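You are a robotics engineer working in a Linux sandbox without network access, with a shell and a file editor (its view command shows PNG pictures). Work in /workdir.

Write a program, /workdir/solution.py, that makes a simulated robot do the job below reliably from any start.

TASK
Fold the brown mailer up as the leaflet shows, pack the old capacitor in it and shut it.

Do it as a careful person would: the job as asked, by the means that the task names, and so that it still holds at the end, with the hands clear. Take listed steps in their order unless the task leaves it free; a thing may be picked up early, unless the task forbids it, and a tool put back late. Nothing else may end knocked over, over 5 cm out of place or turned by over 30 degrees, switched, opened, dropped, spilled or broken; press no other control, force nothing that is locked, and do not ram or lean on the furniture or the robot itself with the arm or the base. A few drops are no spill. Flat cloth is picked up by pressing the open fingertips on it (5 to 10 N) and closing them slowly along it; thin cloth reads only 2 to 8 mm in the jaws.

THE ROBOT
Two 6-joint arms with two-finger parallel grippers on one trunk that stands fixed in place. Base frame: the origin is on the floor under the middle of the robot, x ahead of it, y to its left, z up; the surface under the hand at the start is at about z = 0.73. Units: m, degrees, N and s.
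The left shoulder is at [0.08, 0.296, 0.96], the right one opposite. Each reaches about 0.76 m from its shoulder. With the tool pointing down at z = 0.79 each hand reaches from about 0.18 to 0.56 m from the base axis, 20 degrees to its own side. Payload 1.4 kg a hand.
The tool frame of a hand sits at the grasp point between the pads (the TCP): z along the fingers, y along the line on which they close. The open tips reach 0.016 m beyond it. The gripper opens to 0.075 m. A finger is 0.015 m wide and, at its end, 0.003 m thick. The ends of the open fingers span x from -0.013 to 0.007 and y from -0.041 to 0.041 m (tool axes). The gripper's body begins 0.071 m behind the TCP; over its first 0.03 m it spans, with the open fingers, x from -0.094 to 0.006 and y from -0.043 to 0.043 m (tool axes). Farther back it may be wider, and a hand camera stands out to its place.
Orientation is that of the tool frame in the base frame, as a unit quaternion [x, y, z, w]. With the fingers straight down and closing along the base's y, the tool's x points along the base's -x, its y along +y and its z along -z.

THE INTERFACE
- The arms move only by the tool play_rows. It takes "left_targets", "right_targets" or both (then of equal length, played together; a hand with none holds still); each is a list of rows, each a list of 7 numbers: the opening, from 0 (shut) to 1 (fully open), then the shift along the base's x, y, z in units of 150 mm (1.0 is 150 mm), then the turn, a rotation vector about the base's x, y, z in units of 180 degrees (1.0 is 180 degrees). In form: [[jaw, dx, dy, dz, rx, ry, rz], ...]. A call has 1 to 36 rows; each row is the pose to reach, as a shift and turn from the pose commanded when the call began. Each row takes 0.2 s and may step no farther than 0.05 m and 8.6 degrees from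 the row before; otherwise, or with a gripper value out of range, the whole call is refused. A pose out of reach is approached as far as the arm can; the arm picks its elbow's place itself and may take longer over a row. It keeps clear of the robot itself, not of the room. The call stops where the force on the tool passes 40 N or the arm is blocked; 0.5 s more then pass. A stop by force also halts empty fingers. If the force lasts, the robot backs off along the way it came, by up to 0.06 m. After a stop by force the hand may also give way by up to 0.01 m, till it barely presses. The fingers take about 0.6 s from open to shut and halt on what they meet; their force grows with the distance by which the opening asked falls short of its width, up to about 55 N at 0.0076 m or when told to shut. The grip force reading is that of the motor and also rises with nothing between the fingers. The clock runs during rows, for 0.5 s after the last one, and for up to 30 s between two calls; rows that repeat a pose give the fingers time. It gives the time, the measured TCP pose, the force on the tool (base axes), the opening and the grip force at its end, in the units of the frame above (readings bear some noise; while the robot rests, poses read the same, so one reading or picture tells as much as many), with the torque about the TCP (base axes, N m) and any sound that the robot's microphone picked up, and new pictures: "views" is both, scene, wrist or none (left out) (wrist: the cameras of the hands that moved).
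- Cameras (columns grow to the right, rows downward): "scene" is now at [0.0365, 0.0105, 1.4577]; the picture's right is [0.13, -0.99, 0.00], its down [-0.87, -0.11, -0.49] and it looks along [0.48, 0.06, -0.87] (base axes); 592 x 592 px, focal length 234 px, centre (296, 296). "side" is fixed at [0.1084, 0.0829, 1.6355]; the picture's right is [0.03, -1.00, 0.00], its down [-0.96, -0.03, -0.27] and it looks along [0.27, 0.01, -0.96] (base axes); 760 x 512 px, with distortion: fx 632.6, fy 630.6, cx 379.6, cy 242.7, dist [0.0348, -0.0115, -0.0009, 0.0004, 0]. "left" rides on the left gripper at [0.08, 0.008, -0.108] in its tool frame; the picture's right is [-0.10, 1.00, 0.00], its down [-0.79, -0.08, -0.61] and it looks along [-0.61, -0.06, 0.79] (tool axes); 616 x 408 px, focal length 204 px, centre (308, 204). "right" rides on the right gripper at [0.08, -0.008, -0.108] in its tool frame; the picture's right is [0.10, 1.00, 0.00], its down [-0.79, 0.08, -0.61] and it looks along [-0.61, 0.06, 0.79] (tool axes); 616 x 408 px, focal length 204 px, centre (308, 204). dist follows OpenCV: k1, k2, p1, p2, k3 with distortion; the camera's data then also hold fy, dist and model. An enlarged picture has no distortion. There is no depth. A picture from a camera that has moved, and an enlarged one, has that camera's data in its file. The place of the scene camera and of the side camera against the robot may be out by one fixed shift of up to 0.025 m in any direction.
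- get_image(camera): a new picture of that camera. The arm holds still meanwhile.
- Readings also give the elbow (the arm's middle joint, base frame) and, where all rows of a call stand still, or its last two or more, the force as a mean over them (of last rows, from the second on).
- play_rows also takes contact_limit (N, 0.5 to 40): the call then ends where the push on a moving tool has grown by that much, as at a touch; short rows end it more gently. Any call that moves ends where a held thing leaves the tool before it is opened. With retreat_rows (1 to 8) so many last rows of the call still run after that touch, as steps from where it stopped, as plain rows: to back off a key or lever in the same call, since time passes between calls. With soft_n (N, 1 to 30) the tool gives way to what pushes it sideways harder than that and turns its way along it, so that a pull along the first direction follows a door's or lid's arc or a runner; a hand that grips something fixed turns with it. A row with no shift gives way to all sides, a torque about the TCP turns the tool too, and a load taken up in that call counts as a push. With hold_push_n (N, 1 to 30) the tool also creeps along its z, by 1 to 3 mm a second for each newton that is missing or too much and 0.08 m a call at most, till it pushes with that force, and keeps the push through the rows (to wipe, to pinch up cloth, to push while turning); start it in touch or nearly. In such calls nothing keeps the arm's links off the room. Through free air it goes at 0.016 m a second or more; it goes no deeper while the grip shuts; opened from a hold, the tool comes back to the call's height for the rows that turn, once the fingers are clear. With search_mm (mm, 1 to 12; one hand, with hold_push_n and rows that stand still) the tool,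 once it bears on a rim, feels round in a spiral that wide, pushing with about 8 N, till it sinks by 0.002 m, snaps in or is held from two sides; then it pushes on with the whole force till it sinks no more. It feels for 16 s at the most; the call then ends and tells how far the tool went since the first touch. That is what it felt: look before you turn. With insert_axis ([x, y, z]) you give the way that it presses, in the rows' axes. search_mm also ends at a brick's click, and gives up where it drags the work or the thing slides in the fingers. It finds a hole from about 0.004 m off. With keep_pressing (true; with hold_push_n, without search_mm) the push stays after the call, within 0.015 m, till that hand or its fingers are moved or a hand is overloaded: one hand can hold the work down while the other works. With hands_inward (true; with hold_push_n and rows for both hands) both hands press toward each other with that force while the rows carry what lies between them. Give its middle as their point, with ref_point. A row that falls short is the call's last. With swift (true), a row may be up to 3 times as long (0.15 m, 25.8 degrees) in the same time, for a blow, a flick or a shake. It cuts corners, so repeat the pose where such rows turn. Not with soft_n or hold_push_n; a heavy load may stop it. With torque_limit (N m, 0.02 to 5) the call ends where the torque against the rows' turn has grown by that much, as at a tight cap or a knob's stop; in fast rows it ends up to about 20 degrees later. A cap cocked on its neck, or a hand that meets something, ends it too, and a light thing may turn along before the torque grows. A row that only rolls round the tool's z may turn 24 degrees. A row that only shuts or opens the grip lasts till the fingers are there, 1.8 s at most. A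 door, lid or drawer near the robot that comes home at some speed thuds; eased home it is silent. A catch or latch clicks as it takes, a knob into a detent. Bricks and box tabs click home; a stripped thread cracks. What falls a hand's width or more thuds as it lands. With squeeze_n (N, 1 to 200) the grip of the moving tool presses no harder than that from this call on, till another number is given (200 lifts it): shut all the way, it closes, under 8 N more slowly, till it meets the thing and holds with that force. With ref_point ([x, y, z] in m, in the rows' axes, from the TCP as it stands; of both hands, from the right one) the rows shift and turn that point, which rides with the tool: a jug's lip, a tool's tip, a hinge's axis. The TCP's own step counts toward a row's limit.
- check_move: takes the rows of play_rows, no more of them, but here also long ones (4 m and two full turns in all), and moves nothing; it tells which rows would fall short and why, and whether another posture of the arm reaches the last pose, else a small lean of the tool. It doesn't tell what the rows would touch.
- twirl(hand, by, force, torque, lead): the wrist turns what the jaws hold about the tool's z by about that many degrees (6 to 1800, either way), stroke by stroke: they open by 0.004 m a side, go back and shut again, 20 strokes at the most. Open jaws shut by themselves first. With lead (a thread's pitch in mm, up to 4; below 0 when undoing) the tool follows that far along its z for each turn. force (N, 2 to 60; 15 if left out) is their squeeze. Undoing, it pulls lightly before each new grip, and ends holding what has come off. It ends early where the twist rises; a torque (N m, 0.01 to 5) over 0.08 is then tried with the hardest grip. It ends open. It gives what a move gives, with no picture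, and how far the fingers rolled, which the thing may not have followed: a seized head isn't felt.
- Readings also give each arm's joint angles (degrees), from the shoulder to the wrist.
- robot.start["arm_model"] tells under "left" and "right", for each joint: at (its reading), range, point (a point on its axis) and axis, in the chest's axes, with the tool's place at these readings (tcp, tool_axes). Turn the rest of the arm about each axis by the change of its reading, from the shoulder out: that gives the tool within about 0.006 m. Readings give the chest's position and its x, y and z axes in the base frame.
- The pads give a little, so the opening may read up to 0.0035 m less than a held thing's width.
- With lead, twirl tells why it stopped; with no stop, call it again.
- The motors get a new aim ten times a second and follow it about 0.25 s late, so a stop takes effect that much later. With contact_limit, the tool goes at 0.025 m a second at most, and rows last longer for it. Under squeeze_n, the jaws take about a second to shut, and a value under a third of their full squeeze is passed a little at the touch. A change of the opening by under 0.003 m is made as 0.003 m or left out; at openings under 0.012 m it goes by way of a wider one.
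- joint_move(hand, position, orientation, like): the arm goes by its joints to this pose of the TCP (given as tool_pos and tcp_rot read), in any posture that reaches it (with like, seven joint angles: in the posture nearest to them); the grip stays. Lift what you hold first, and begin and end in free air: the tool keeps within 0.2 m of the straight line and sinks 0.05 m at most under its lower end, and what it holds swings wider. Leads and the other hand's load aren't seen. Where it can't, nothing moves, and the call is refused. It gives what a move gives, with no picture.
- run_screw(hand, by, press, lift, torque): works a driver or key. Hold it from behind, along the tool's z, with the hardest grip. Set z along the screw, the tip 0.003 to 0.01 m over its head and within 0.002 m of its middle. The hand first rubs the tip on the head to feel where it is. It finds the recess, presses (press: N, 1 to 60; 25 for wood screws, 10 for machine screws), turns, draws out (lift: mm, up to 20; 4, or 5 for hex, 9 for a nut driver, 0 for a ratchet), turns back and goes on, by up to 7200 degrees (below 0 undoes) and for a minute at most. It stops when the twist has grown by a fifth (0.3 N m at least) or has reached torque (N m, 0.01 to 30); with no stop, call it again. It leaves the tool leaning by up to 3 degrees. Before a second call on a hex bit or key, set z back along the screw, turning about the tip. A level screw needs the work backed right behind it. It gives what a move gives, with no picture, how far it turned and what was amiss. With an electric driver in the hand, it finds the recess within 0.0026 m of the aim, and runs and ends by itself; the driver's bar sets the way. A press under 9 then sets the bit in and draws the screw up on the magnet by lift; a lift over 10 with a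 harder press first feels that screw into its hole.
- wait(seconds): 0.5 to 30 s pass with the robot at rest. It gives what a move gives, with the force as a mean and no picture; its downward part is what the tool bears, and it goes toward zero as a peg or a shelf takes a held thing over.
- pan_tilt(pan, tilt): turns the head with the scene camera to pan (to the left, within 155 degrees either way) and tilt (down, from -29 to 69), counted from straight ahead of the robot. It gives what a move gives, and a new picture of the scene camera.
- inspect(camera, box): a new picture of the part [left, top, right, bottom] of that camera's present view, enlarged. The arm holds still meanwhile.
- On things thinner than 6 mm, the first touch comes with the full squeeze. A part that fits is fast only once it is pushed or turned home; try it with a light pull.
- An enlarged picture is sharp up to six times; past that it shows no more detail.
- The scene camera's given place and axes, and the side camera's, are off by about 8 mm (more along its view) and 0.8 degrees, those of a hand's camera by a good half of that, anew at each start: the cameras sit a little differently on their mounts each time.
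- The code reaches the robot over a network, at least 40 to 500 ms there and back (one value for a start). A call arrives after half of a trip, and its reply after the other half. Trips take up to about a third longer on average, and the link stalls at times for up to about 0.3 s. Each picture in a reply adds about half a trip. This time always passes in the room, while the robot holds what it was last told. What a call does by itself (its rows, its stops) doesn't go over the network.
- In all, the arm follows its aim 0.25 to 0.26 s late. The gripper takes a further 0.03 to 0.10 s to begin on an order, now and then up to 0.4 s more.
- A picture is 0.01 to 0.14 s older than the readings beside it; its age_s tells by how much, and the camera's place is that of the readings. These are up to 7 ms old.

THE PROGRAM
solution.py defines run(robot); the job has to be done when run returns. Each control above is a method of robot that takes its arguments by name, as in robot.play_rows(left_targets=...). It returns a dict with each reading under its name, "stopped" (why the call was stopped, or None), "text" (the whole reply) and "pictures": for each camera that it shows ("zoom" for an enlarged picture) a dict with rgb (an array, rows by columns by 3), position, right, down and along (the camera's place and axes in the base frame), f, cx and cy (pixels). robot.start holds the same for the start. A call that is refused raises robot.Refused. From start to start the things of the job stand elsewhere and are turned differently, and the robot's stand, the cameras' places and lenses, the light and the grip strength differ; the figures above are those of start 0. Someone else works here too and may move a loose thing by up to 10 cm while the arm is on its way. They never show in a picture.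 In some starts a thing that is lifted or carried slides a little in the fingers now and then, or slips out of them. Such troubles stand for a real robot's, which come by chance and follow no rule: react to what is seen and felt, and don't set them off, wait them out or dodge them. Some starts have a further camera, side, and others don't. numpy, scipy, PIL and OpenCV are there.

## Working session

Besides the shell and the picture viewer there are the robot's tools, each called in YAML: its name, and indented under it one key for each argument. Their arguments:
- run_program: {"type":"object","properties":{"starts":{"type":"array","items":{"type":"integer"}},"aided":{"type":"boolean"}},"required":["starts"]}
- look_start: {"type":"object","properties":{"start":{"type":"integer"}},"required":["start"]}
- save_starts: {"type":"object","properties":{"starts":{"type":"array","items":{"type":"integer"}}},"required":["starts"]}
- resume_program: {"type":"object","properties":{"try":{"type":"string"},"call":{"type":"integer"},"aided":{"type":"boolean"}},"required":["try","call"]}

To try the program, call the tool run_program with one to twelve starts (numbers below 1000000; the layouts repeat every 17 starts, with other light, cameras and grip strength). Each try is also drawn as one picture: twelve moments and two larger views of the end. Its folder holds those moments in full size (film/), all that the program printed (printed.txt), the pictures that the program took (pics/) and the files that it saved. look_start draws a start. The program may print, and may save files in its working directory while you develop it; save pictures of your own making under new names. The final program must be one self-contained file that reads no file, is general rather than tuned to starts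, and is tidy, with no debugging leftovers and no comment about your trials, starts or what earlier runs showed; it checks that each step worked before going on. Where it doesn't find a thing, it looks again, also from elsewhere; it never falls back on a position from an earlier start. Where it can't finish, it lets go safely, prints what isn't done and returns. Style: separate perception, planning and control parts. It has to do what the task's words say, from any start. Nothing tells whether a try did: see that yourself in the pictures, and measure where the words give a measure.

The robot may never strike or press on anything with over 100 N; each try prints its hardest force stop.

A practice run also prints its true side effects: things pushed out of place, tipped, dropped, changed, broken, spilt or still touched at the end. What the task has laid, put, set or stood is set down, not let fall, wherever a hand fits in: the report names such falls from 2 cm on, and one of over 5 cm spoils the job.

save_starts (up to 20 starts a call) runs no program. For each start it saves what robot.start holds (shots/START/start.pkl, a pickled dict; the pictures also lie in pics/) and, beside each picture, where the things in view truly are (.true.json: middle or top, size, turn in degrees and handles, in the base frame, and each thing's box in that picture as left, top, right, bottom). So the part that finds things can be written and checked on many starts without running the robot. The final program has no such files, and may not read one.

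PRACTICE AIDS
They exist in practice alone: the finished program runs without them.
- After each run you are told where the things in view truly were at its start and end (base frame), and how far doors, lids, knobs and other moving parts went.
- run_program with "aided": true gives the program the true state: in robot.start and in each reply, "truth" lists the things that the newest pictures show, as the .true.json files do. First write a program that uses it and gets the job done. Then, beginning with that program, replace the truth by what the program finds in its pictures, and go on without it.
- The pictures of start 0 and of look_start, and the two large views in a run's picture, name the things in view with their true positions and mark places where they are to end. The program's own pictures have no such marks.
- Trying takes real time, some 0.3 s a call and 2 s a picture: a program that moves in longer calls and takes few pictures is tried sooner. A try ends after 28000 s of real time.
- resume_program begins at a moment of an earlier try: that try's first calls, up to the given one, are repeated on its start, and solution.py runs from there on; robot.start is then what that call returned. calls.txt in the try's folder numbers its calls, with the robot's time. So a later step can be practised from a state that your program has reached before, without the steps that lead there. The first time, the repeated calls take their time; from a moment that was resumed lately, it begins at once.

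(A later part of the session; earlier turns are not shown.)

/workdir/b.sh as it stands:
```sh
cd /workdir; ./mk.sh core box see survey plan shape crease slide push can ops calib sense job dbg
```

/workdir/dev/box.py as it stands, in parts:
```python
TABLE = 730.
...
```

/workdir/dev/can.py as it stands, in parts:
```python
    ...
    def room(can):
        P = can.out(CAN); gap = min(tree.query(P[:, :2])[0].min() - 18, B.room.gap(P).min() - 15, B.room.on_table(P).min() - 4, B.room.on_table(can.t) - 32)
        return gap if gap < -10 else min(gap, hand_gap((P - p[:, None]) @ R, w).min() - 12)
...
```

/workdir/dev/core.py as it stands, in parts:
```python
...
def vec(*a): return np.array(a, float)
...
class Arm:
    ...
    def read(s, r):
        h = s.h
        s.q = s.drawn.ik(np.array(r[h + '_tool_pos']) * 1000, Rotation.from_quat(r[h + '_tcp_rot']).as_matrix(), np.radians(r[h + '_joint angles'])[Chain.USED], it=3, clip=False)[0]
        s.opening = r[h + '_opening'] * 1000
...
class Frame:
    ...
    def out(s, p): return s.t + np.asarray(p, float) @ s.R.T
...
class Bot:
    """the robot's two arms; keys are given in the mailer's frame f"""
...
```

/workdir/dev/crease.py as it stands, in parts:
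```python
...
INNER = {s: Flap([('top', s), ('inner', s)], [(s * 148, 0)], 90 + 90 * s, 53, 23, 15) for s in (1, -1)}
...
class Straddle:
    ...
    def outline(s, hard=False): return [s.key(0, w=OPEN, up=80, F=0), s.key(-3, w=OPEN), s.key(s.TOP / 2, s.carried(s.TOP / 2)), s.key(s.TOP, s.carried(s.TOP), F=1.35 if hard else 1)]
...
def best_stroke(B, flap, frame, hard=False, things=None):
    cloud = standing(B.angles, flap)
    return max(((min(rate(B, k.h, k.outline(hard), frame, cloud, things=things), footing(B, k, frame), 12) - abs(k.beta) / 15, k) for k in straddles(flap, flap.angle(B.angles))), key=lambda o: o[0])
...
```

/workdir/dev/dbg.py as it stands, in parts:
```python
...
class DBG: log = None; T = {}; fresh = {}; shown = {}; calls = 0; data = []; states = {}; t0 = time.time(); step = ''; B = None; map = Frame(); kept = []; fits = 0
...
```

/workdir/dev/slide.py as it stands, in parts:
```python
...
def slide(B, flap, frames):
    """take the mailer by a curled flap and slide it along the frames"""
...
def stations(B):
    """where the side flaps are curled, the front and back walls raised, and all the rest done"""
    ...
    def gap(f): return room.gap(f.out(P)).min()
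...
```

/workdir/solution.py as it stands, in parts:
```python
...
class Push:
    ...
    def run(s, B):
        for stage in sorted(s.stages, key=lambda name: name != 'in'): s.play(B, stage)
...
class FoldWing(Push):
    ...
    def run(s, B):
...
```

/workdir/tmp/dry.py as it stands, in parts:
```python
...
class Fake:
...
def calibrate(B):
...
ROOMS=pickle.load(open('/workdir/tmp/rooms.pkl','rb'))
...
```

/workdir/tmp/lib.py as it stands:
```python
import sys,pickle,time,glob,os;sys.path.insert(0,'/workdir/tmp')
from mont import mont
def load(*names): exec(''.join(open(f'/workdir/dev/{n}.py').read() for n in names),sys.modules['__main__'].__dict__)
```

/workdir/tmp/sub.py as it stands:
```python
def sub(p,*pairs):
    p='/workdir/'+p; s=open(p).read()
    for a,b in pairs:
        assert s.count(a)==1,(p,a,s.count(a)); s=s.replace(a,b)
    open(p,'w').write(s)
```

```bash
cd /workdir; cat dev/plan.py dev/slide.py dev/push.py dev/can.py
```

```text
def loaded(reach, keys, frame):
    """joint margin and arm balls for keys, with the command's lead under the key's force"""
    p, R = poses(keys, frame); q, m, C = reach.solve(p, R)
    F = np.array([ZERO if k.F is None else k.F for k in keys]) @ frame.R.T
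    if F.any():
        J = reach.jacobian(q, p, R, frame.out(np.array([k.p for k in keys]))); lead = (J * F[:, None]).sum(2) / 1000 * (1 / Arm.KP + Arm.FLEX)
        qc = q + np.degrees(lead); m = np.minimum(m, np.minimum(qc - reach.lim[:, 0], reach.lim[:, 1] - qc).min(1) + 1)
        m = np.min([m, (215 - np.linalg.norm((J * lead[..., None]).sum(1), axis=1)) / 4, (25 - np.degrees(abs(lead)).max(1)) * 2,
                    (q[:, 2] - np.degrees(reach.bend) - 25 - np.linalg.norm(F, axis=1)) / 2], 0)
    return q, m, C
CAN = np.array([(x, y, z) for x in np.linspace(-56, 56, 9) for y, z in ((-26, 8), (-24, 28), (0, 32), (24, 28), (26, 8))])
def clutter(B):
    """points on the capacitor, while it lies about"""
    return B.can.out(CAN) if B.can else np.zeros((0, 3))
def rate(B, h, keys, frame, cloud=None, tip=-100, things=None):
    """least margin along the keys (degrees, or mm scaled alike)"""
    q, m, C = loaded(B.A[h].reach, keys, frame); table, body = room_gap(B.room, C); least = min(m.min(), table.min(), (body.min() - 38) / 2)
    if least < -5: return least
    p, R = poses(keys, frame); w = np.array([k.w for k in keys])[:, None]
    if things is not None and len(things): least = min(least, hand_gap((things - p[:, None]) @ R, w).min() - 6)
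    if cloud is None: return least
    cloud = frame.out(cloud); arm = np.linalg.norm(C[:, -6:, None] - cloud[::4], axis=-1).min(2) - RADII[-6:]
    tall = .15 * np.maximum(0, cloud[:, 2] - TABLE - 58)
    return min(least, (hand_gap((cloud - p[:, None]) @ R, w, tip) - tall).min() * 1.5, arm.min() / 2)
def free_key(p, R, w): return Key(p, R, w, ZERO, (0, 0, 0), ZERO)
SIDES = {'left': 1, 'right': -1}
ASIDE = {'left': free_key(vec(260, 470, 1000), Ry(-10) @ Rx(8) @ DOWN, 14.), 'right': free_key(vec(275, -330, 1020), Ry(-14) @ DOWN @ Rz(15), 14.)}
def joint_line(K, way, step):
    """joint positions along a list of corners, at most about `step` degrees apart"""
    Q = [way[0]]
    for a, b in zip(way, way[1:]):
        (p0, R0), (p1, R1) = K.fk(a), K.fk(b)
        n = int(max(np.degrees(abs(b - a)).max(), norm(p1 - p0) / 6, np.degrees(norm(logm(R1 @ R0.T)))) / step) + 1
        Q += [a + (b - a) * t for t in np.arange(1, n + 1) / n]
    return np.array(Q)
def arm_balls(a):
    p, R = a.K.fk(a.goal); return a.reach.solve(p[None], R[None])[2]
def clearances(B, h, Q, w, cloud):
    p, R = B.A[h].K.fk_many(Q); _, m, C = B.A[h].reach.solve(p, R); table, body = room_gap(B.room, C)
    if B.held is not None and h == 'right':
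        load = p[:, None] + B.held @ R.transpose(0, 2, 1); table = np.min([table, load[..., 2].min(1) - TABLE + 8, cKDTree(cloud).query(load)[0].min(1) - 4, B.room.gap(load).min(1) + 10], 0)
    return np.min([table, body - 26, 2 * m + 20, p[:, 2] - 16 - w / 2 * abs(R[:, 2, 1]) - TABLE, arms_gap(C, arm_balls(B.A[HANDS[h == 'left']])) - 12,
            hand_gap((cloud - p[:, None]) @ R, w).min(1), (np.linalg.norm(C[:, -6:, None] - cloud[::5], axis=-1).min(2) - RADII[-6:]).min(1)], 0)
def route(B, h, key):
    """rows that take a hand through free air to a key given in the base frame"""
    a = B.A[h]; cloud = np.vstack([B.f.out(box_cloud(B.angles))[::2], clutter(B)]); w = max(a.opening, key.w)
    def joints(p, R, least=3):
        q, m, _ = a.reach.solve(p[None], R[None]); return [np.radians(q[0])] if m[0] > least else None
    def detours(p, R): return [[]] + [q for d in (60, 130) for v in (UP, -R[:, 2], a.inward(p), .7 * (UP - X)) if (q := joints(p + d * v, R))]
    end = joints(key.tcp(), key.R, -6); need(end, f'the {h} hand cannot reach {key.p.round()}'); end = [a.K.ik(key.tcp(), key.R, end[0], clip=False)[0]]
    ways = [[a.goal] + u + m + v + end for u in detours(*a.K.fk(a.goal)) for v in detours(key.tcp(), key.R) for m in ([], joints(vec(330, 260 * SIDES[h], 970), Ry(-10) @ DOWN) or [])]
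    ways.sort(key=lambda way: abs(np.diff(way, axis=0)).max(1).sum() + .05 * len(way)); best = None
    for way in ways:
        Q = joint_line(a.K, way, 4); g = clearances(B, h, Q, w, cloud); n = np.arange(len(Q))
        lack = (np.minimum(25, np.minimum(g[0] + 3 * n, g[-1] + 3 * n[::-1])) - g).max()
        if best is None or lack < best[0] - 1: best = lack, way
        if lack < 2: break
    if best[0] > 10: debug('  tight route', h, round(best[0]))
    p, R = a.K.fk_many(joint_line(a.K, best[1], 7 if best[0] < 6 and B.held is None else 4)[1:])
    return [Key(free_key(u, V, key.w).point(key.at), V, key.w, key.F, key.at, ZERO) for u, V in zip(p, R)]
def move(B, h, key):
    """take a hand through free air to a key given in the base frame"""
    a = B.A[h]
    if a.adrift: B.jm(h, a.key.tcp(), a.key.R)
    if norm(a.key.tcp() - key.tcp()) + 100 * norm(a.key.R - key.R) + abs(a.key.w - key.w) > 1: B.send({h: a.commands(route(B, h, key))})
def travel(B, h, key): move(B, h, B.f.key(key))
def behind_hand(eye, P, w):
    """whether the hand hides points (tool frame) from its camera at eye"""
    d = P - eye; t = (6 - eye[0]) / np.minimum(d[..., 0], -1e-6); y, z = abs(eye[1] + t * d[..., 1]), eye[2] + t * d[..., 2]
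    return (z < 21) & (y < w / 2 + 6 + .5 * (21 - z)) & (t < 1)
def vantages(B, h, low, high, sights):
    """hand poses between two corners (y counted to the hand's own side), with the share of the sights that its camera sees"""
    a = B.A[h]; rng = np.random.default_rng(0); n = 8000; p = rng.uniform(low, high, (n, 3)) * (1, SIDES[h], 1)
    R = (Rotation.from_rotvec(rng.uniform(-.9, .9, (n, 3)) * (1, 1, 0)) * Rotation.from_rotvec(rng.uniform(0, 2 * np.pi, (n, 1)) * UP)).as_matrix() @ DOWN
    q, m, C = a.reach.solve(p, R); table, body = room_gap(B.room, C); eyes = p + R @ a.eye - sights.mean(0)
    ok = (m > 10) & (table > 70) & (body > 45) & (eyes[:, 2] > .42 * np.linalg.norm(eyes, axis=1)); p, R, q, C = p[ok], R[ok], q[ok], C[ok]
    P = (sights - p[:, None]) @ R; d = (P - a.eye) @ a.eye_axes
    return p, R, q, C, ((abs(d[..., 0]) < 1.3 * d[..., 2]) & (abs(d[..., 1]) < .88 * d[..., 2]) & ~behind_hand(a.eye, P, 14)).mean(1)
def calibration_poses(B, h, count):
    """poses round the work area, as unlike as can be, from which the hand's camera sees the blank"""
    p, R, q, C, seen = vantages(B, h, (260, -60, 860), (500, 300, 1000), B.f.out(box_cloud({})[::12]))
    seen[arms_gap(C, arm_balls(B.A[HANDS[h == 'left']])) < 60] = 0; good = np.flatnonzero(seen >= min(.85, np.sort(seen)[-80])); chosen = [good[np.argmax(seen[good])]]
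    def apart(i, j): return np.linalg.norm((q[i][:, None] - q[j]) * (1, 1.5, 1, .7, .7, .4), axis=-1)
    while len(chosen) < count: chosen.append(good[apart(good, chosen).min(1).argmax()])
    def length(order): return abs(np.diff(q[list(order)], axis=0)).max(1).sum()
    return [free_key(p[i], R[i], 14.) for i in min(permutations(chosen), key=length)]
def lookout(B, h):
    """where a hand waits: beside the mailer, with its camera on it"""
    walls = B.angles['back'] > 45; made = B.lookouts.get(h)
    if made is None or norm(made[0] - B.f.t) > 50 or made[1] != walls:
        y = max(230, B.f.t[1] * SIDES[h] + 230); ring = np.array([(cosd(t), sind(t), 0) for t in range(0, 360, 15)])
        sights = B.f.t + np.vstack([ring * 60, ring * 170, ring * 120 + (50, 0, 190)] if walls else [ring * 120, ring * 190 + 50 * UP, ring * 250])
        p, R, q, C, seen = vantages(B, h, (260, y, 960), (400, y + 70, 1030), sights)
        i = np.argmax(seen - abs(q[:, 5]) / 3000 - abs((p + R @ B.A[h].eye)[:, 0] - 320) / 2000); B.lookouts[h] = B.f.t, walls, free_key(p[i], R[i], 14.)
    return B.lookouts[h][2]
def home(B, *hands):
    for h in hands or HANDS: move(B, h, lookout(B, h))
def make_way(B, h, keys):
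    """get the other hand out of the way of keys given in the base frame"""
    o = HANDS[h == 'left']; mine = B.A[h].reach.solve(*poses(keys, Frame()))[2]; waiting = B.A[o].reach.solve(*poses([lookout(B, o)], Frame()))[2]
    move(B, o, lookout(B, o) if arms_gap(mine, waiting).min() > 45 else ASIDE[o])
HANDLES = (FRONT, INNER[1], INNER[-1])
def ways_between(a, b):
    """(cost, frames) for some ways to slide the mailer from frame a to b"""
    short = wrap(b.yaw - a.yaw); out = []
    for turn, back, aside, early in product((short, short - np.copysign(360, short)), (0, 45, 90, 135), (0, -70, 70), (0, 1, -1)):
        if abs(turn) > 240: continue
        u = np.linspace(0, 1, 4 * int(max(abs(turn) / 28, norm(b.t - a.t) / 90) + 1) + 1); bulge = np.sin(np.pi * u)
        frames = [Frame(a.t + (b.t - a.t) * v + vec(-back, aside, 0) * w, a.yaw + turn * (v + early * w / np.pi)) for v, w in zip(u, bulge)]
        out.append((abs(turn) / 60 + back / 60 + abs(aside) / 60 + abs(early) / 2, frames))
    return sorted(out, key=lambda o: o[0])
def outline(angles):
    P = box_cloud(angles); return P[np.unique((P[:, :2] // 14).astype(int), axis=0, return_index=True)[1]]
def leeway(B, frames, P, things):
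    """least gap between the mailer's points P and all that stands about, along frames that may begin in a tight place"""
    Q = np.array([f.out(P) for f in frames]); gap = np.minimum(B.room.gap(Q), Q[..., 0] - 60).min(1)
    if len(things): gap = np.minimum(gap, np.linalg.norm(Q[:, ::2, None, :2] - things[::2, :2], axis=-1).min((1, 2)))
    gap = np.minimum(gap, B.room.on_table(np.array([f.t for f in frames])) - 20)
    return (gap + np.maximum(0, 22 - gap[0]) * .7 ** np.arange(len(gap))).min()
def grips(B, flap): return straddles(flap, max(STEEP, flap.angle(B.angles)), 37)
def grip_margins(B, K, frames):
    """margin of each grip in each frame"""
    out = np.zeros((len(K), len(frames)))
    for h in HANDS:
        mine = [i for i, k in enumerate(K) if k.h == h]; keys = [K[i].pinch() for i in mine]; p, R = [np.concatenate(v) for v in zip(*[poses(keys, f) for f in frames])]
        _, m, C = B.A[h].reach.solve(p, R); table, body = room_gap(B.room, C)
        out[mine] = np.min([m - 4, table, (body - 36) / 2, B.room.on_table(p) + 25], 0).reshape(len(frames), -1).T
    return out
def plan_slide(B, start, goal, things):
    """(score, handle, frames of the first leg, all frames) of the best way to bring the mailer to the goal in one or two legs"""
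    P = outline(B.angles); ways = [(cost + 2 * max(0, 22 - leeway(B, frames, P, things)), frames) for cost, frames in ways_between(start, goal)]; best = (-99, None, None, None)
    K = {flap: grips(B, flap) for flap in HANDLES}; clouds = {flap: standing(B.angles, flap) for flap in HANDLES}; known = {}
    def taking(flap, frame):
        """what each grip on the flap is worth where it is taken, the flap being curled first if need be"""
        tag = flap, tuple(frame.t.round()), round(frame.yaw)
        if tag not in known:
            worth = np.array([min(rate(B, k.h, k.landing(), frame, clouds[flap], things=things), footing(B, k, frame)) for k in K[flap]]); cost = 0
            if flap.angle(B.angles) < STEEP: worth = np.minimum(worth, best_stroke(B, flap, frame, things=things)[0]); cost = 1 if flap is FRONT or flap.angle(B.angles) > 28 else 3
            known[tag] = worth, cost
        return known[tag]
    def leg(M, frames, i, j):
        out = []
        for flap in HANDLES:
            held = M[flap][:, i:j + 1].min(1)
            if held.max() > -3: worth, cost = taking(flap, frames[i]); out.append((min(np.minimum(held, worth).max(), 8) - cost, flap))
        return max(out, key=lambda o: o[0], default=(-50, None))
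    for cost, frames in sorted(ways, key=lambda o: o[0])[:8]:
        M = {flap: grip_margins(B, K[flap], frames) for flap in HANDLES}; n = len(frames) - 1
        for split in [n, *sorted(range(2, n - 1, 1 + n // 16), key=lambda i: abs(i - n / 2))]:
            if 8 - cost - 4 * (split < n) <= best[0]: continue
            score, flap = leg(M, frames, 0, split)
            if split < n and score - 4 - cost > best[0]: score = min(score, leg(M, frames, split, n)[0]) - 4
            elif split < n: continue
            if score - cost > best[0]: best = score - cost, flap, frames[:split + 1], frames
    return best
def slide(B, flap, frames):
    """take the mailer by a curled flap and slide it along the frames"""
    K = grips(B, flap); cloud = standing(B.angles, flap); held = grip_margins(B, K, frames).min(1)
    def worth(i):
        k = K[i]; leaving = [k.pinch(55, up, 0) for up in (0, 40, 80)]
        return min(held[i], rate(B, k.h, k.landing(), B.f, cloud, things=clutter(B)), footing(B, k, B.f), rate(B, k.h, leaving, frames[-1], cloud) + 3, 10) - abs(k.beta) / 15
    i = max(np.flatnonzero(held >= min(held.max(), -3)), key=worth); k = K[i]; h = k.h; debug('slide', flap.creases[0], h, k.e[:2], k.beta, k.flip, f'score {worth(i):.0f} to', frames[-1].t[:2].round(), round(frames[-1].yaw))
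    keys = [f.key(k.pinch()) for f in frames]; make_way(B, h, keys); B.loose = set(flap.creases); B.busy = h; B.mishaps.append((k, B.f)); k.grab(B)
    if 1 < B.A[h].opening < 9: B.send({h: B.A[h].commands(fill(B.A[h].key, keys, 20, 5))}); B.f = frames[-1]; B.mishaps.pop()
    B.go(h, k.pinch(0, 1, 0), k.pinch(0, 5, 0), k.pinch(14, 6, 0), k.pinch(30, 7, 0), k.pinch(55, 12, 0), step=5); B.go(h, k.pinch(55, 80, 0))
def stations(B):
    """where the side flaps are curled, the front and back walls raised, and all the rest done"""
    room = B.room; y = max(0, room.right + 340); P = outline({})
    def gap(f): return room.gap(f.out(P)).min()
    def around(x, y, low, yaw, aside=(0, 25, -25, 50)):
        return [Frame(vec(x + dx, y + dy, TABLE), yaw) for dx, dy in sorted(product(range(0, int(low - x) - 1, -15), aside), key=norm)]
    places = [(min(gap(f) - 14, 8) - norm(f.t[:2] - (400, y)) / 100 - abs(yaw + 105) / 30, f) for yaw in range(-60, -151, -15) for f in around(415, y, max(355, room.near + 50), yaw, (0, 25, -25, 50, 75))]
    best = -99, None
    for worth, f in sorted(places, key=lambda o: -o[0])[:40]:
        if worth + 7 <= best[0]: break
        best = max(best, (worth + min(7, *(best_stroke(B, flap, f)[0] for flap in INNER.values())), f), key=lambda o: o[0])
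    walls = max(around(max(room.near + 132, 388), y / 3 + 40, max(370, room.near + 115), -151), key=lambda f: min(28, gap(f)))
    return best[1], walls, Frame(vec(420, 0, TABLE), -90)
def aim(cam, lx, ly):
    """hand pointing down, its camera toward azimuth cam, its top leaning by (lx, ly) degrees"""
    return expm(np.radians([-ly, lx, 0])) @ Rz(cam + 180) @ DOWN
def finger_points():
    """edges of the two shut fingers, from the middle of the tip"""
    u = np.arange(0, 60, 1.5); thick = 3 + np.maximum(0.13 * u, 3.5 + 0.43 * (u - 27))
    return np.vstack([np.c_[x + 0 * u, side * thick, -u] for x in (6, -7 - 0.8 * u) for side in (1, -1)])
FINGERS = finger_points()
OUTLINES = {n: np.array(v[3], 'f4') for n, v in PANELS.items()}
def inside(name, P):
    A = OUTLINES[name]; D = np.roll(A, -1, 0) - A; px, py = P[:, :1], P[:, 1:2]
    crossing = (A[:, 1] > py) != (A[:, 1] + D[:, 1] > py)
    return (crossing & (px < A[:, 0] + (py - A[:, 1]) * D[:, 0] / np.where(D[:, 1] == 0, 1, D[:, 1]))).sum(1) % 2 == 1
def touch(angles, name, spot, R, force=0., gap=0., face=1):
    """key at which the shut fingers touch the outside (face -1: the inside) of a panel, their tip over a spot of the flat blank"""
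    Q, t = placements(angles)[name]; P = FINGERS @ (Q.T @ R).T + vec(*spot, 0)
    depth = (face * P[inside(name, P), 2]).max(initial=0) + 1.5 + gap
    return Key(t + Q @ vec(*spot, -face * depth), R, 0., face * force * Q[:, 2], TIP, ZERO)
def blend(knots, t, s=1):
    """aim() between knots (t, cam, lx, ly); s = -1 mirrors it"""
    K = np.array(knots, float); cam, lx, ly = [np.interp(t, K[:, 0], K[:, i]) for i in (1, 2, 3)]
    return aim(90 + s * (cam - 90), s * lx, ly)
def lifted(key, by, along=None):
    """the key without force, drawn back along the fingers or another way"""
    return Key(key.p + by * (-key.R[:, 2] if along is None else along), key.R, key.w, ZERO, key.at, ZERO)
def press_key(spot, R, force):
    """shut fingers pressing on a level spot"""
    return Key(vec(*spot) - UP * (FINGERS @ R.T)[:, 2].min(), R, 0., -force * UP, TIP, ZERO)
def can_key(can, tilt, w, up=0., force=0.):
    """the jaws across the capacitor; tilt is (lean, beta, flip)"""
    R = grip(90, *tilt); low = (finger_ends(w or 52) @ R.T)[:, 2].min()
    return can.key(Key(vec(0, 0, max(20, 4 - low) + up), R, w, force * UP, (0, 0, 0), ZERO))
def finger_ends(w): return np.array([(x, side * w / 2, 16) for x in (6, -7) for side in (1, -1)])
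def can_tilts(leans=(0,)): return list(product(leans, range(-40, 41, 10), (1, -1)))
def awkwardness(tilt): return abs(tilt[0]) / 3 + abs(tilt[1]) / 15
def picking(B, tilt):
    raised = box_cloud(B.angles); raised = B.f.out(raised[raised[:, 2] > 6]); keys = [can_key(B.can, tilt, 70, up, force) for up, force in ((0, 0), (60, 3))]
    return min(rate(B, 'right', keys, Frame(), raised if len(raised) else None), 10) - awkwardness(tilt)
def pick_up(B, tilt):
    """grip the capacitor, having looked at it again from just above"""
    h = B.busy = 'right'; a = B.A[h]; make_way(B, h, [can_key(B.can, tilt, OPEN, 60)]); move(B, h, can_key(B.can, tilt, OPEN, 60))
    can = can_from_hand(B); B.can = None; need(can, 'the capacitor is not where it was'); w = OPEN if tilt[0] == 0 else 68
    reach(B, h, can_key(can, tilt, w, 25)); B.settle(h); reach(B, h, can_key(can, tilt, w), step=10); reach(B, h, can_key(can, tilt, 0), squeeze_n=30); shut_jaws(B, h, 58)
    need(44 < a.opening < 58, 'the jaws missed the capacitor'); key = can_key(can, tilt, 0)
    B.held = (can.out(CAN[::2]) - key.p) @ key.R; B.picked = can, tilt; return can
def reach(B, h, *keys, step=25, **kw): return B.send({h: B.A[h].commands(fill(B.A[h].key, keys, step))}, **kw)
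def still_held(B):
    if B.A['right'].opening < 44: B.held = None; raise Failed('the capacitor slipped out of the jaws')
def parking(B, swept, hands):
    """(score, tilt, place) for moving the capacitor clear of the points swept by the mailer and of the right hand's keys; no tilt if it may stay"""
    tree = cKDTree(swept[:, :2]); p, R = poses(hands, Frame()); w = np.array([k.w for k in hands])[:, None]
    def room(can):
        P = can.out(CAN); gap = min(tree.query(P[:, :2])[0].min() - 18, B.room.gap(P).min() - 15, B.room.on_table(P).min() - 4, B.room.on_table(can.t) - 32)
        return gap if gap < -10 else min(gap, hand_gap((P - p[:, None]) @ R, w).min() - 12)
    def handy(can, tilts): return max((min(rate(B, 'right', [can_key(can, t, 70, up, 3) for up in (0, 60)], Frame()), 10) - awkwardness(t), t) for t in tilts)
    if room(B.can) > 0 and handy(B.can, can_tilts())[0] > 4: return 10, None, B.can
    places = [Frame(vec(x, y, TABLE), yaw) for x in np.arange(max(230, B.room.near + 34), 620, 15) for y in np.arange(B.room.right + 34, -120, 15) for yaw in range(0, 180, 30)]
    places = sorted(((min(room(f), 20) / 2 - norm(f.t - B.can.t) / 60 - max(0, np.hypot(f.t[0] - 60, f.t[1] + 300) - 450) / 20, f) for f in places), key=lambda o: -o[0])[:25]
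    picks = sorted(((picking(B, t), t) for t in can_tilts((0, -9, 9, -17, 17))), reverse=True)[:8]; best = (-99, None, None)
    for (worth, f), (pick, tilt), half in product(places, picks, (0, 180)):
        if worth + min(pick, 6) <= best[0]: continue
        place = Frame(f.t, f.yaw + half); score = worth + min(pick, handy(place, [(0,) + tilt[1:]])[0], 6) - abs(wrap(place.yaw - B.can.yaw)) / 100
        if score > best[0]: best = score, tilt, place
    return best
def carry(B, key): move(B, 'right', key); still_held(B); B.settle('right')
def set_down(B, can, tilt):
    """lower the held capacitor onto the table, from just above its place"""
    reach(B, 'right', can_key(can, tilt, 0, 6, 3), *[can_key(can, tilt, 0, -2, -1)] * 2, step=10); B.held = None; B.can = can; B.lay = can.t
    reach(B, 'right', *[can_key(can, tilt, OPEN)] * 3, can_key(can, tilt, OPEN, 60))
def park(B, tilt, place):
    debug('park', tilt, place.t[:2], place.yaw); can = pick_up(B, tilt); level = (0,) + tilt[1:]
    reach(B, 'right', can_key(can, tilt, 0, 22, 3)); carry(B, can_key(place, level, 0, 22, 3)); set_down(B, place, level)
def pack(B):
    h = 'right'; cloud = B.f.out(box_cloud(B.angles)); lean = Rx(11)
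    def inside(turn, tilt, w, up, force=0):
        return B.f.key(Key(vec(0, 1, 28) + up * (lean @ UP), lean @ grip(turn + 90, 0, *tilt[1:]), w, force * UP, (0, 0, 0), ZERO))
    def worth(o):
        turn, tilt = o; keys = [inside(turn, tilt, 59, up) for up in (0, 70)]; placing = min(rate(B, h, keys, Frame()), rate(B, h, keys, Frame(), cloud) + 38)
        return min(picking(B, tilt), placing - awkwardness(tilt)) - abs(wrap(B.f.yaw + turn - B.can.yaw)) / 100
    turn, tilt = max(product((0, 180), can_tilts((0, -9, 9))), key=worth); debug('pack', turn, tilt, round(worth((turn, tilt)))); need(worth((turn, tilt)) > -6, 'the capacitor is out of reach')
    can = pick_up(B, tilt); reach(B, h, can_key(can, tilt, 0, 40, 3)); near = inside(turn, tilt, 0, 72, 3); near.p = near.p + B.f.R @ vec(70, -45, 0)
    carry(B, near); confirm(B); reach(B, h, inside(turn, tilt, 0, 66, 3), step=15); B.settle(h); still_held(B); show(B, 'over', h)
    reach(B, h, *[inside(turn, tilt, 0, up, force) for up, force in ((12, 3), (2, 2), (-1, -1))], step=10); show(B, 'down', h)
    need(B.tip(h, (0, 0, 0))[2] < 40, 'the capacitor does not go into the mailer'); B.held = None
    reach(B, h, *[inside(turn, tilt, 59, 0)] * 3, inside(turn, tilt, 59, 75), step=15); B.lay = B.f.t
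def put_back(B):
    """return a capacitor that is still held to where it was picked up"""
    can, tilt = B.picked; key = B.A['right'].now()
    reach(B, 'right', Key(vec(*key.p[:2], max(key.p[2], TABLE + 95)), key.R, 0., 3 * UP, (0, 0, 0), ZERO), step=12); carry(B, can_key(can, tilt, 0, 22, 3)); set_down(B, can, tilt)
```

```bash
cd /workdir/tmp; cut -c1-170 dry2.txt | grep -v '^    ' | head -50; echo; cut -c1-170 dry9.txt | grep -v '^    '| head -30; echo; cat d_a.txt | tail -2; tail -5 dry8.txt | cut -c1-170; ps aux | grep dry | head
```

```text
room 200 -446 [([385.0, 25.0], -150), ([388.0, 40.0], -151), ([420.0, 0.0], -90)]
   = 372,198 yaw 178.4 can 534,-170,730 
parking 13
## moving the capacitor aside call 844 @69
park (0, 20, -1) [ 504. -367.] 210
   = 372,198 yaw 178.4 can 504,-367,730 
bring [385.  25.] -150 3
## curling a flap call 856 @87
stroke front 0->0 left [ 45. -54.] 10 -1 score 4
   = 372,198 yaw 178.4 can 504,-367,730 fw=22
bring [385.  25.] -150 3
## curling a flap call 865 @115
stroke front 22->0 left [ 45. -54.] 10 -1 score 4
   = 372,198 yaw 178.4 can 504,-367,730 fw=42
bring [385.  25.] -150 7
## sliding the mailer call 874 @143
slide front left [-45. -54.] 0 -1 score 10 to [385.  25.] 210
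   = 386,27 yaw 209.7 can 504,-367,730 fw=42
bring [385.  25.] -150 8
## sliding the mailer call 882 @168
slide front left [-45. -54.] 0 -1 score 10 to [385.  25.] 210
   = 390,18 yaw 209.2 can 504,-367,730 fw=42
bring [385.  25.] -150 8
## sliding the mailer call 889 @191
slide front left [-45. -54.] 0 -1 score 10 to [385.  25.] 210
   = 386,36 yaw 208.5 can 504,-367,730 fw=42
bring [385.  25.] -150 8
## sliding the mailer call 896 @214
slide front left [-45. -54.] 0 -1 score 10 to [385.  25.] 210
   = 379,22 yaw 211.9 can 504,-367,730 fw=42
bring [385.  25.] -150 8
## sliding the mailer call 903 @238
slide front left [-45. -54.] 0 -1 score 10 to [385.  25.] 210
   = 384,33 yaw 206.3 can 504,-367,730 fw=42
bring [385.  25.] -150 8
## sliding the mailer call 910 @261
slide front left [-45. -54.] 0 -1 score 10 to [385.  25.] 210
   = 392,31 yaw 207.2 can 504,-367,730 fw=42
## curling a flap call 917 @284
stroke ('top', 1) 0->0 right [148.   0.] 40 1 score -1
   = 392,31 yaw 207.2 can 504,-367,730 fw=42 riw=21
bring [385.  25.] -150 8
## sliding the mailer call 926 @310
slide front left [-45. -54.] 0 -1 score 10 to [385.  25.] 210
   = 386,32 yaw 210.2 can 504,-367,730 fw=42 riw=21
bring [385.  25.] -150 8
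## sliding the mailer call 933 @334
slide front left [-45. -54.] 0 -1 score 10 to [385.  25.] 210
   = 391,39 yaw 210.5 can 504,-367,730 fw=42 riw=21
bring [385.  25.] -150 8

room 200 -398 [([355.0, 75.0], -120), ([388.0, 40.0], -151), ([420.0, 0.0], -90)]
   = 425,99 yaw -15.5 can 398,-162,730 
parking 13
## moving the capacitor aside call 401 @67
park (0, 0, 1) [ 294. -304.] 90
   = 425,99 yaw -15.5 can 294,-304,730 
bring [355.  75.] -120 -2
## curling a flap call 412 @86
stroke front 0->0 left [-45. -54.] -20 1 score 1
   = 425,99 yaw -15.5 can 294,-304,730 fw=22
bring [355.  75.] -120 -3
## curling a flap call 421 @111
stroke front 22->0 left [-45. -54.] -20 1 score 0
   = 425,99 yaw -15.5 can 294,-304,730 fw=42
bring [355.  75.] -120 6
## sliding the mailer call 430 @136
slide front left [-45. -54.] 0 1 score 10 to [355.  75.] -120
   = 346,78 yaw -120.0 can 294,-304,730 fw=42
## curling a flap call 438 @163
stroke ('top', -1) 0->0 left [-148.    0.] 30 -1 score 7
   = 346,78 yaw -120.0 can 294,-304,730 fw=42 liw=21
bring [355.  75.] -120 8
## sliding the mailer call 447 @186
slide front left [-45. -54.] 0 1 score 10 to [355.  75.] -120
   = 358,76 yaw -120.7 can 294,-304,730 fw=42 liw=21
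bring [355.  75.] -120 8
## sliding the mailer call 454 @205
slide front left [-45. -54.] 0 1 score 10 to [355.  75.] -120
   = 355,81 yaw -120.4 can 294,-304,730 fw=42 liw=21
bring [355.  75.] -120 8

7 t 1103 real 16 dict_values([1, 5, 8, 4, 1, 4, 2, 2, 2, 1, 2, 1, 1]) fw=85 bw=85 l=91 tf=87 rfe=88 rbe=88 row=90 rwt=90 riw=90 rlw=88 lfe=88 lbe=88 low=90 lwt=90 liw=90 llw=88
8 t 986 real 12 dict_values([1, 5, 5, 2, 1, 4, 2, 2, 2, 1, 2, 1, 1]) fw=85 bw=85 l=91 tf=87 rfe=88 rbe=88 row=90 rwt=90 riw=90 rlw=88 lfe=88 lbe=88 low=90 lwt=90 liw=90 llw=88
  fitted 7->7 
   = 433,1 yaw -94.4 can 433,1,730 fw=85 bw=85 l=-12 tf=57 rfe=88 rbe=88 row=90 rwt=90 riw=90 rlw=88 lfe=88 lbe=88 low=90 lwt=90 liw=90 llw=88
## shutting the lid call 3305 @959
   = 433,1 yaw -94.4 can 433,1,730 fw=85 bw=85 l=91 tf=87 rfe=88 rbe=88 row=90 rwt=90 riw=90 rlw=88 lfe=88 lbe=88 low=90 lwt=90 liw=90 llw=88
end
agent    17663  0.0  0.0   4320  2640 ?        S    02:46   0:00 grep dry
```

```bash
cd /workdir/tmp; cat > land.py <<'EOF'
import sys
ids=list(map(int,sys.argv[1:])); sys.argv=sys.argv[:1]
exec(open('/workdir/tmp/dry.py').read())
for sid in ids:
    rng=np.random.default_rng(sid); DBG.log=open('/dev/null','w')
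    B=Bot(Fake(pickle.load(open(f'/workdir/shots/{sid}/start.pkl','rb')))); calibrate(B); room=B.room; P=outline({})
    print(sid,ROOMS[sid], [(f.t[:2].round().tolist(), f.yaw) for f in B.stations], [round(best_stroke(B,fl,B.stations[0])[0]) for fl in INNER.values()])
    for yaw in range(-60,-166,-15):
        s=f'{yaw:5d} '
        for x in (355,385,415):
            for y in (0,50,100):
                f=Frame(vec(x,y,TABLE),yaw); s+=f'{room.gap(f.out(P)).min():3.0f}:'+'/'.join(f'{best_stroke(B,fl,f)[0]:.0f}' for fl in INNER.values()).ljust(8)
            s+='|'
        print(s)
EOF
OMP_NUM_THREADS=1 python3 land.py 2 9 14 4
```

```text
2 (np.int64(200), np.int64(-446), np.int64(630)) [([385.0, 25.0], -150), ([388.0, 40.0], -151), ([420.0, 0.0], -90)] [-4, -6]
  -60  24:6/-13    24:5/-11    24:3/-13   |  0:4/-7      0:2/-6      0:2/-10   |  0:5/-3      0:3/-3      0:2/-2    |
  -75  16:9/-9     16:6/-5     16:3/-1    |  0:8/-3      0:5/2       0:2/5     |  0:4/6       0:4/9       0:1/11    |
  -90  20:7/10     20:2/9      20:2/9     |  0:10/10     0:9/10      0:5/10    |  0:9/6       0:7/6       0:3/8     |
 -105  16:-6/8     16:-5/9     16:-1/7    |  0:-3/4      0:-4/5      0:2/6     |  0:6/3       0:2/4       0:1/4     |
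 -120  24:-14/4    24:-9/6     24:-3/6    |  0:-9/5      0:-2/6      0:2/6     |  0:-4/4      0:5/5       0:5/7     |
 -135  58:-16/7    52:-12/8    52:-7/7    | 29:-12/4    20:-6/5     20:-1/2    |  0:-4/-3     0:3/-0      0:4/-1    |
 -150  80:-31/-2   80:-31/-3   80:-31/-1  | 48:-6/-9    48:-3/-7    48:-3/-9   | 20:-1/-18   20:0/-15    20:4/-13   |
 -165  72:-51/-14  72:-51/-15  72:-51/-10 | 40:-21/-25  40:-21/-22  40:-21/-18 | 12:3/-25    12:4/-25    12:2/-20   |
9 (np.int64(200), np.int64(-398), np.int64(630)) [([355.0, 75.0], -120), ([388.0, 40.0], -151), ([420.0, 0.0], -90)] [-5, 7]
  -60  24:5/-14    24:5/-12    24:3/-11   |  0:4/-9      0:3/-7      0:2/-7    |  0:5/-3      0:4/-3      0:2/-3    |
  -75  16:8/-6     16:6/-7     16:3/-1    |  0:7/-3      0:5/-0      0:2/5     |  0:3/6       0:4/9       0:1/9     |
  -90  20:9/8      20:3/9      20:2/10    |  0:10/11     0:8/9       0:4/9     |  0:8/9       0:6/9       0:2/9     |
 -105  16:-5/9     16:-2/10    16:2/10    |  0:-3/8      0:-2/8      0:4/7     |  0:6/4       0:4/5       0:2/6     |
 -120  24:-14/6    24:-9/5     24:-3/8    |  0:-8/4      0:-2/6      0:4/6     |  0:-2/5      0:5/5       0:5/6     |
 -135  58:-16/6    52:-13/8    52:-7/8    | 29:-7/7     20:-5/7     20:-1/6    |  0:-1/3      0:3/4       0:6/2     |
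 -150  80:-31/1    80:-31/2    80:-31/5   | 48:-7/-3    48:-3/-4    48:-3/-2   | 20:0/-11    20:3/-8     20:4/-10   |
 -165  72:-51/-10  72:-51/-8   72:-51/-4  | 40:-21/-17  40:-21/-15  40:-21/-12 | 12:3/-25    12:4/-23    12:2/-18   |
14 (np.int64(204), -398, np.int64(634)) [([355.0, -25.0], -90), ([388.0, 40.0], -151), ([420.0, 0.0], -90)] [10, 8]
  -60  28:7/-13    28:5/-11    28:3/-13   |  0:4/-7      0:3/-6      0:2/-10   |  0:5/-1      0:3/-4      0:2/-2    |
  -75  20:9/-9     20:7/-5     20:4/-1    |  0:8/-3      0:5/2       0:2/5     |  0:5/6       0:4/9       0:2/11    |
  -90  24:7/10     24:2/9      24:2/9     |  0:10/9      0:9/10      0:5/9     |  0:10/5      0:7/5       0:3/7     |
 -105  20:-5/8     20:-5/9     20:-1/7    |  0:-3/4      0:-2/5      0:2/6     |  0:6/3       0:2/4       0:1/4     |
 -120  28:-14/4    28:-9/6     28:-3/6    |  0:-9/5      0:-2/5      0:2/6     |  0:-4/4      0:5/5       0:5/7     |
 -135  62:-16/7    56:-12/7    56:-7/7    | 32:-12/3    24:-6/4     24:-1/2    |  4:-4/-4     0:3/-1      0:4/-2    |
 -150  84:-35/-2   84:-35/-4   84:-35/-2  | 52:-7/-10   52:-7/-8    52:-6/-10  | 24:-1/-19   24:0/-17    24:4/-14   |
 -165  76:-55/-16  76:-55/-15  76:-55/-11 | 44:-25/-25  44:-25/-23  44:-25/-18 | 16:2/-26    16:4/-26    16:2/-21   |
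4 (np.int64(252), np.int64(-298), np.int64(682)) [([400.0, 17.0], -90), ([388.0, 54.0], -151), ([420.0, 0.0], -90)] [8, 9]
  -60  76:5/-14    76:4/-12    76:3/-11   | 48:5/-9     48:3/-7     48:2/-7    | 16:6/-2     16:4/-3     16:2/-3    |
  -75  68:8/-6     68:6/-7     68:3/-1    | 36:7/-3     36:5/0      36:2/5     |  8:3/6       8:4/9       8:1/9     |
  -90  72:9/8      72:4/9      72:2/10    | 44:10/11    44:7/9      44:4/9     | 16:8/9      16:6/9      16:2/9     |
 -105  68:-9/9     68:-2/10    68:2/10    | 36:-3/8     36:-4/8     36:4/7     |  8:6/4       8:4/5       8:2/6     |
 -120  76:-13/6    76:-9/5     76:-7/8    | 48:-8/4     48:-2/6     48:3/6     | 16:-2/5     16:5/5      16:5/6     |
 -135 110:-49/6   104:-49/8   104:-49/8   | 78:-19/7    72:-19/7    72:-19/6   | 51:-1/3     44:3/4      44:6/2     |
 -150 132:-83/2   132:-83/1   132:-83/5   |100:-53/-2  100:-53/-4  100:-53/-2  | 72:-23/-11  72:-23/-8   72:-23/-10 |
 -165 124:-103/-10124:-103/-8 124:-103/-4 | 92:-73/-17  92:-73/-15  92:-73/-12 | 64:-43/-25  64:-43/-23  64:-43/-18 |
```

```bash
cd /workdir; cat > tmp/f2.py <<'EOF'
from sub import sub
sub('dev/slide.py',("sorted(places, key=lambda o: -o[0])[:40]:","sorted(places, key=lambda o: -o[0]):"),
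("min(gap(f) - 14, 8) - norm","min(gap(f) - 14, (gap(f) - 14) / 2, 4) - norm"),
("range(-60, -151, -15)","range(-75, -136, -15)"))
EOF
PYTHONPATH=tmp python3 tmp/f2.py; ./b.sh; cd tmp; (OMP_NUM_THREADS=1 timeout 550 python3 dry.py 2 0 1 3 4 5 6 7 8 > d_a.txt 2>&1 &); OMP_NUM_THREADS=1 timeout 550 python3 dry.py 14 9 10 11 12 13 15 16 > d_b.txt 2>&1; sleep 25; cat d_a.txt d_b.txt | cut -c1-80; for i in $(seq 0 16); do echo $i $(grep '^room' dry$i.txt) $(grep '^stroke (' dry$i.txt | sed 's/.*score//' | tr '\n' ' '); done
```

```text
2 t 983 real 13 dict_values([1, 5, 5, 2, 1, 4, 2, 2, 2, 1, 2, 1, 1]) fw=85 bw=85
0 t 983 real 12 dict_values([1, 5, 3, 4, 1, 4, 2, 2, 2, 1, 2, 1, 1]) fw=85 bw=85
1 t 1037 real 18 dict_values([1, 5, 5, 4, 1, 4, 2, 2, 2, 1, 2, 1, 1]) fw=85 bw=8
3 t 1018 real 13 dict_values([1, 5, 6, 2, 1, 4, 2, 2, 2, 1, 2, 1, 1]) fw=85 bw=8
4 t 956 real 11 dict_values([1, 5, 4, 2, 1, 4, 2, 2, 2, 1, 2, 1, 1]) fw=85 bw=85
5 t 1039 real 12 dict_values([1, 5, 4, 4, 1, 4, 2, 2, 2, 1, 2, 1, 1]) fw=85 bw=8
6 t 985 real 13 dict_values([1, 5, 4, 4, 1, 4, 2, 2, 2, 1, 2, 1, 1]) fw=85 bw=85
7 t 1006 real 12 dict_values([1, 5, 5, 4, 1, 4, 2, 2, 2, 1, 2, 1, 1]) fw=85 bw=8
8 t 986 real 12 dict_values([1, 5, 5, 2, 1, 4, 2, 2, 2, 1, 2, 1, 1]) fw=85 bw=85
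14 t 987 real 11 dict_values([1, 5, 4, 2, 1, 4, 2, 2, 2, 1, 2, 1, 1]) fw=85 bw=8
9 t 951 real 12 dict_values([1, 5, 4, 2, 1, 4, 2, 2, 2, 1, 2, 1, 1]) fw=85 bw=85
10 t 1036 real 11 dict_values([1, 5, 4, 4, 1, 4, 2, 2, 2, 1, 2, 1, 1]) fw=85 bw=
11 t 999 real 12 dict_values([1, 7, 3, 2, 1, 4, 2, 2, 2, 1, 2, 1, 1]) fw=85 bw=8
12 t 991 real 11 dict_values([1, 5, 3, 4, 1, 4, 2, 2, 2, 1, 2, 1, 1]) fw=85 bw=8
13 t 946 real 12 dict_values([1, 5, 3, 2, 1, 4, 2, 2, 2, 1, 2, 1, 1]) fw=85 bw=8
15 t 932 real 10 dict_values([1, 5, 3, 2, 1, 4, 2, 2, 2, 1, 2, 1, 1]) fw=85 bw=8
16 t 1029 real 22 dict_values([1, 7, 4, 2, 1, 4, 2, 2, 2, 1, 2, 1, 1]) fw=85 bw=
0 room 192 -398 [([355.0, 0.0], -90), ([388.0, 40.0], -151), ([420.0, 0.0], -90)] 9 8 7 7
1 room 300 -346 [([400.0, 0.0], -90), ([432.0, 40.0], -151), ([420.0, 0.0], -90)] 5 5 3 6
2 room 200 -446 [([355.0, 0.0], -90), ([388.0, 40.0], -151), ([420.0, 0.0], -90)] 8 8
3 room 252 -346 [([400.0, 0.0], -90), ([388.0, 40.0], -151), ([420.0, 0.0], -90)] 10 8
4 room 252 -298 [([400.0, 17.0], -90), ([388.0, 54.0], -151), ([420.0, 0.0], -90)] 7 8
5 room 304 -298 [([385.0, 42.0], -90), ([436.0, 54.0], -151), ([420.0, 0.0], -90)] 6 6 4 10
6 room 300 -398 [([400.0, 0.0], -90), ([432.0, 40.0], -151), ([420.0, 0.0], -90)] 8 9 8 9
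7 room 200 -398 [([355.0, 0.0], -90), ([388.0, 40.0], -151), ([420.0, 0.0], -90)] 12 12 9 11
8 room 252 -398 [([400.0, 0.0], -90), ([388.0, 40.0], -151), ([420.0, 0.0], -90)] 9 10
9 room 200 -398 [([355.0, 0.0], -90), ([388.0, 40.0], -151), ([420.0, 0.0], -90)] 6 6
10 room 304 -346 [([400.0, 0.0], -90), ([436.0, 40.0], -151), ([420.0, 0.0], -90)] 6 5 4 10
11 room 300 -398 [([400.0, 0.0], -90), ([432.0, 40.0], -151), ([420.0, 0.0], -90)] 9 9 8 6
12 room 252 -454 [([400.0, 0.0], -90), ([388.0, 40.0], -151), ([420.0, 0.0], -90)] 11 10 8 10
13 room 300 -346 [([400.0, 0.0], -90), ([432.0, 40.0], -151), ([420.0, 0.0], -90)] 8 7
14 room 204 -398 [([355.0, -25.0], -90), ([388.0, 40.0], -151), ([420.0, 0.0], -90)] 7 7
15 room 200 -450 [([355.0, 0.0], -90), ([388.0, 40.0], -151), ([420.0, 0.0], -90)] 9 4
16 room 300 -398 [([400.0, 0.0], -90), ([432.0, 40.0], -151), ([420.0, 0.0], -90)] 1 1 2 10
```

```bash
cd /workdir
mkdir -p old/dev080; cp dev/*.py old/dev080/; cp solution.py old/sol080.py; python3 -c "import ast;ast.parse(open('solution.py').read())"; wc solution.py
```

```text
  1467  17669 116149 solution.py
```

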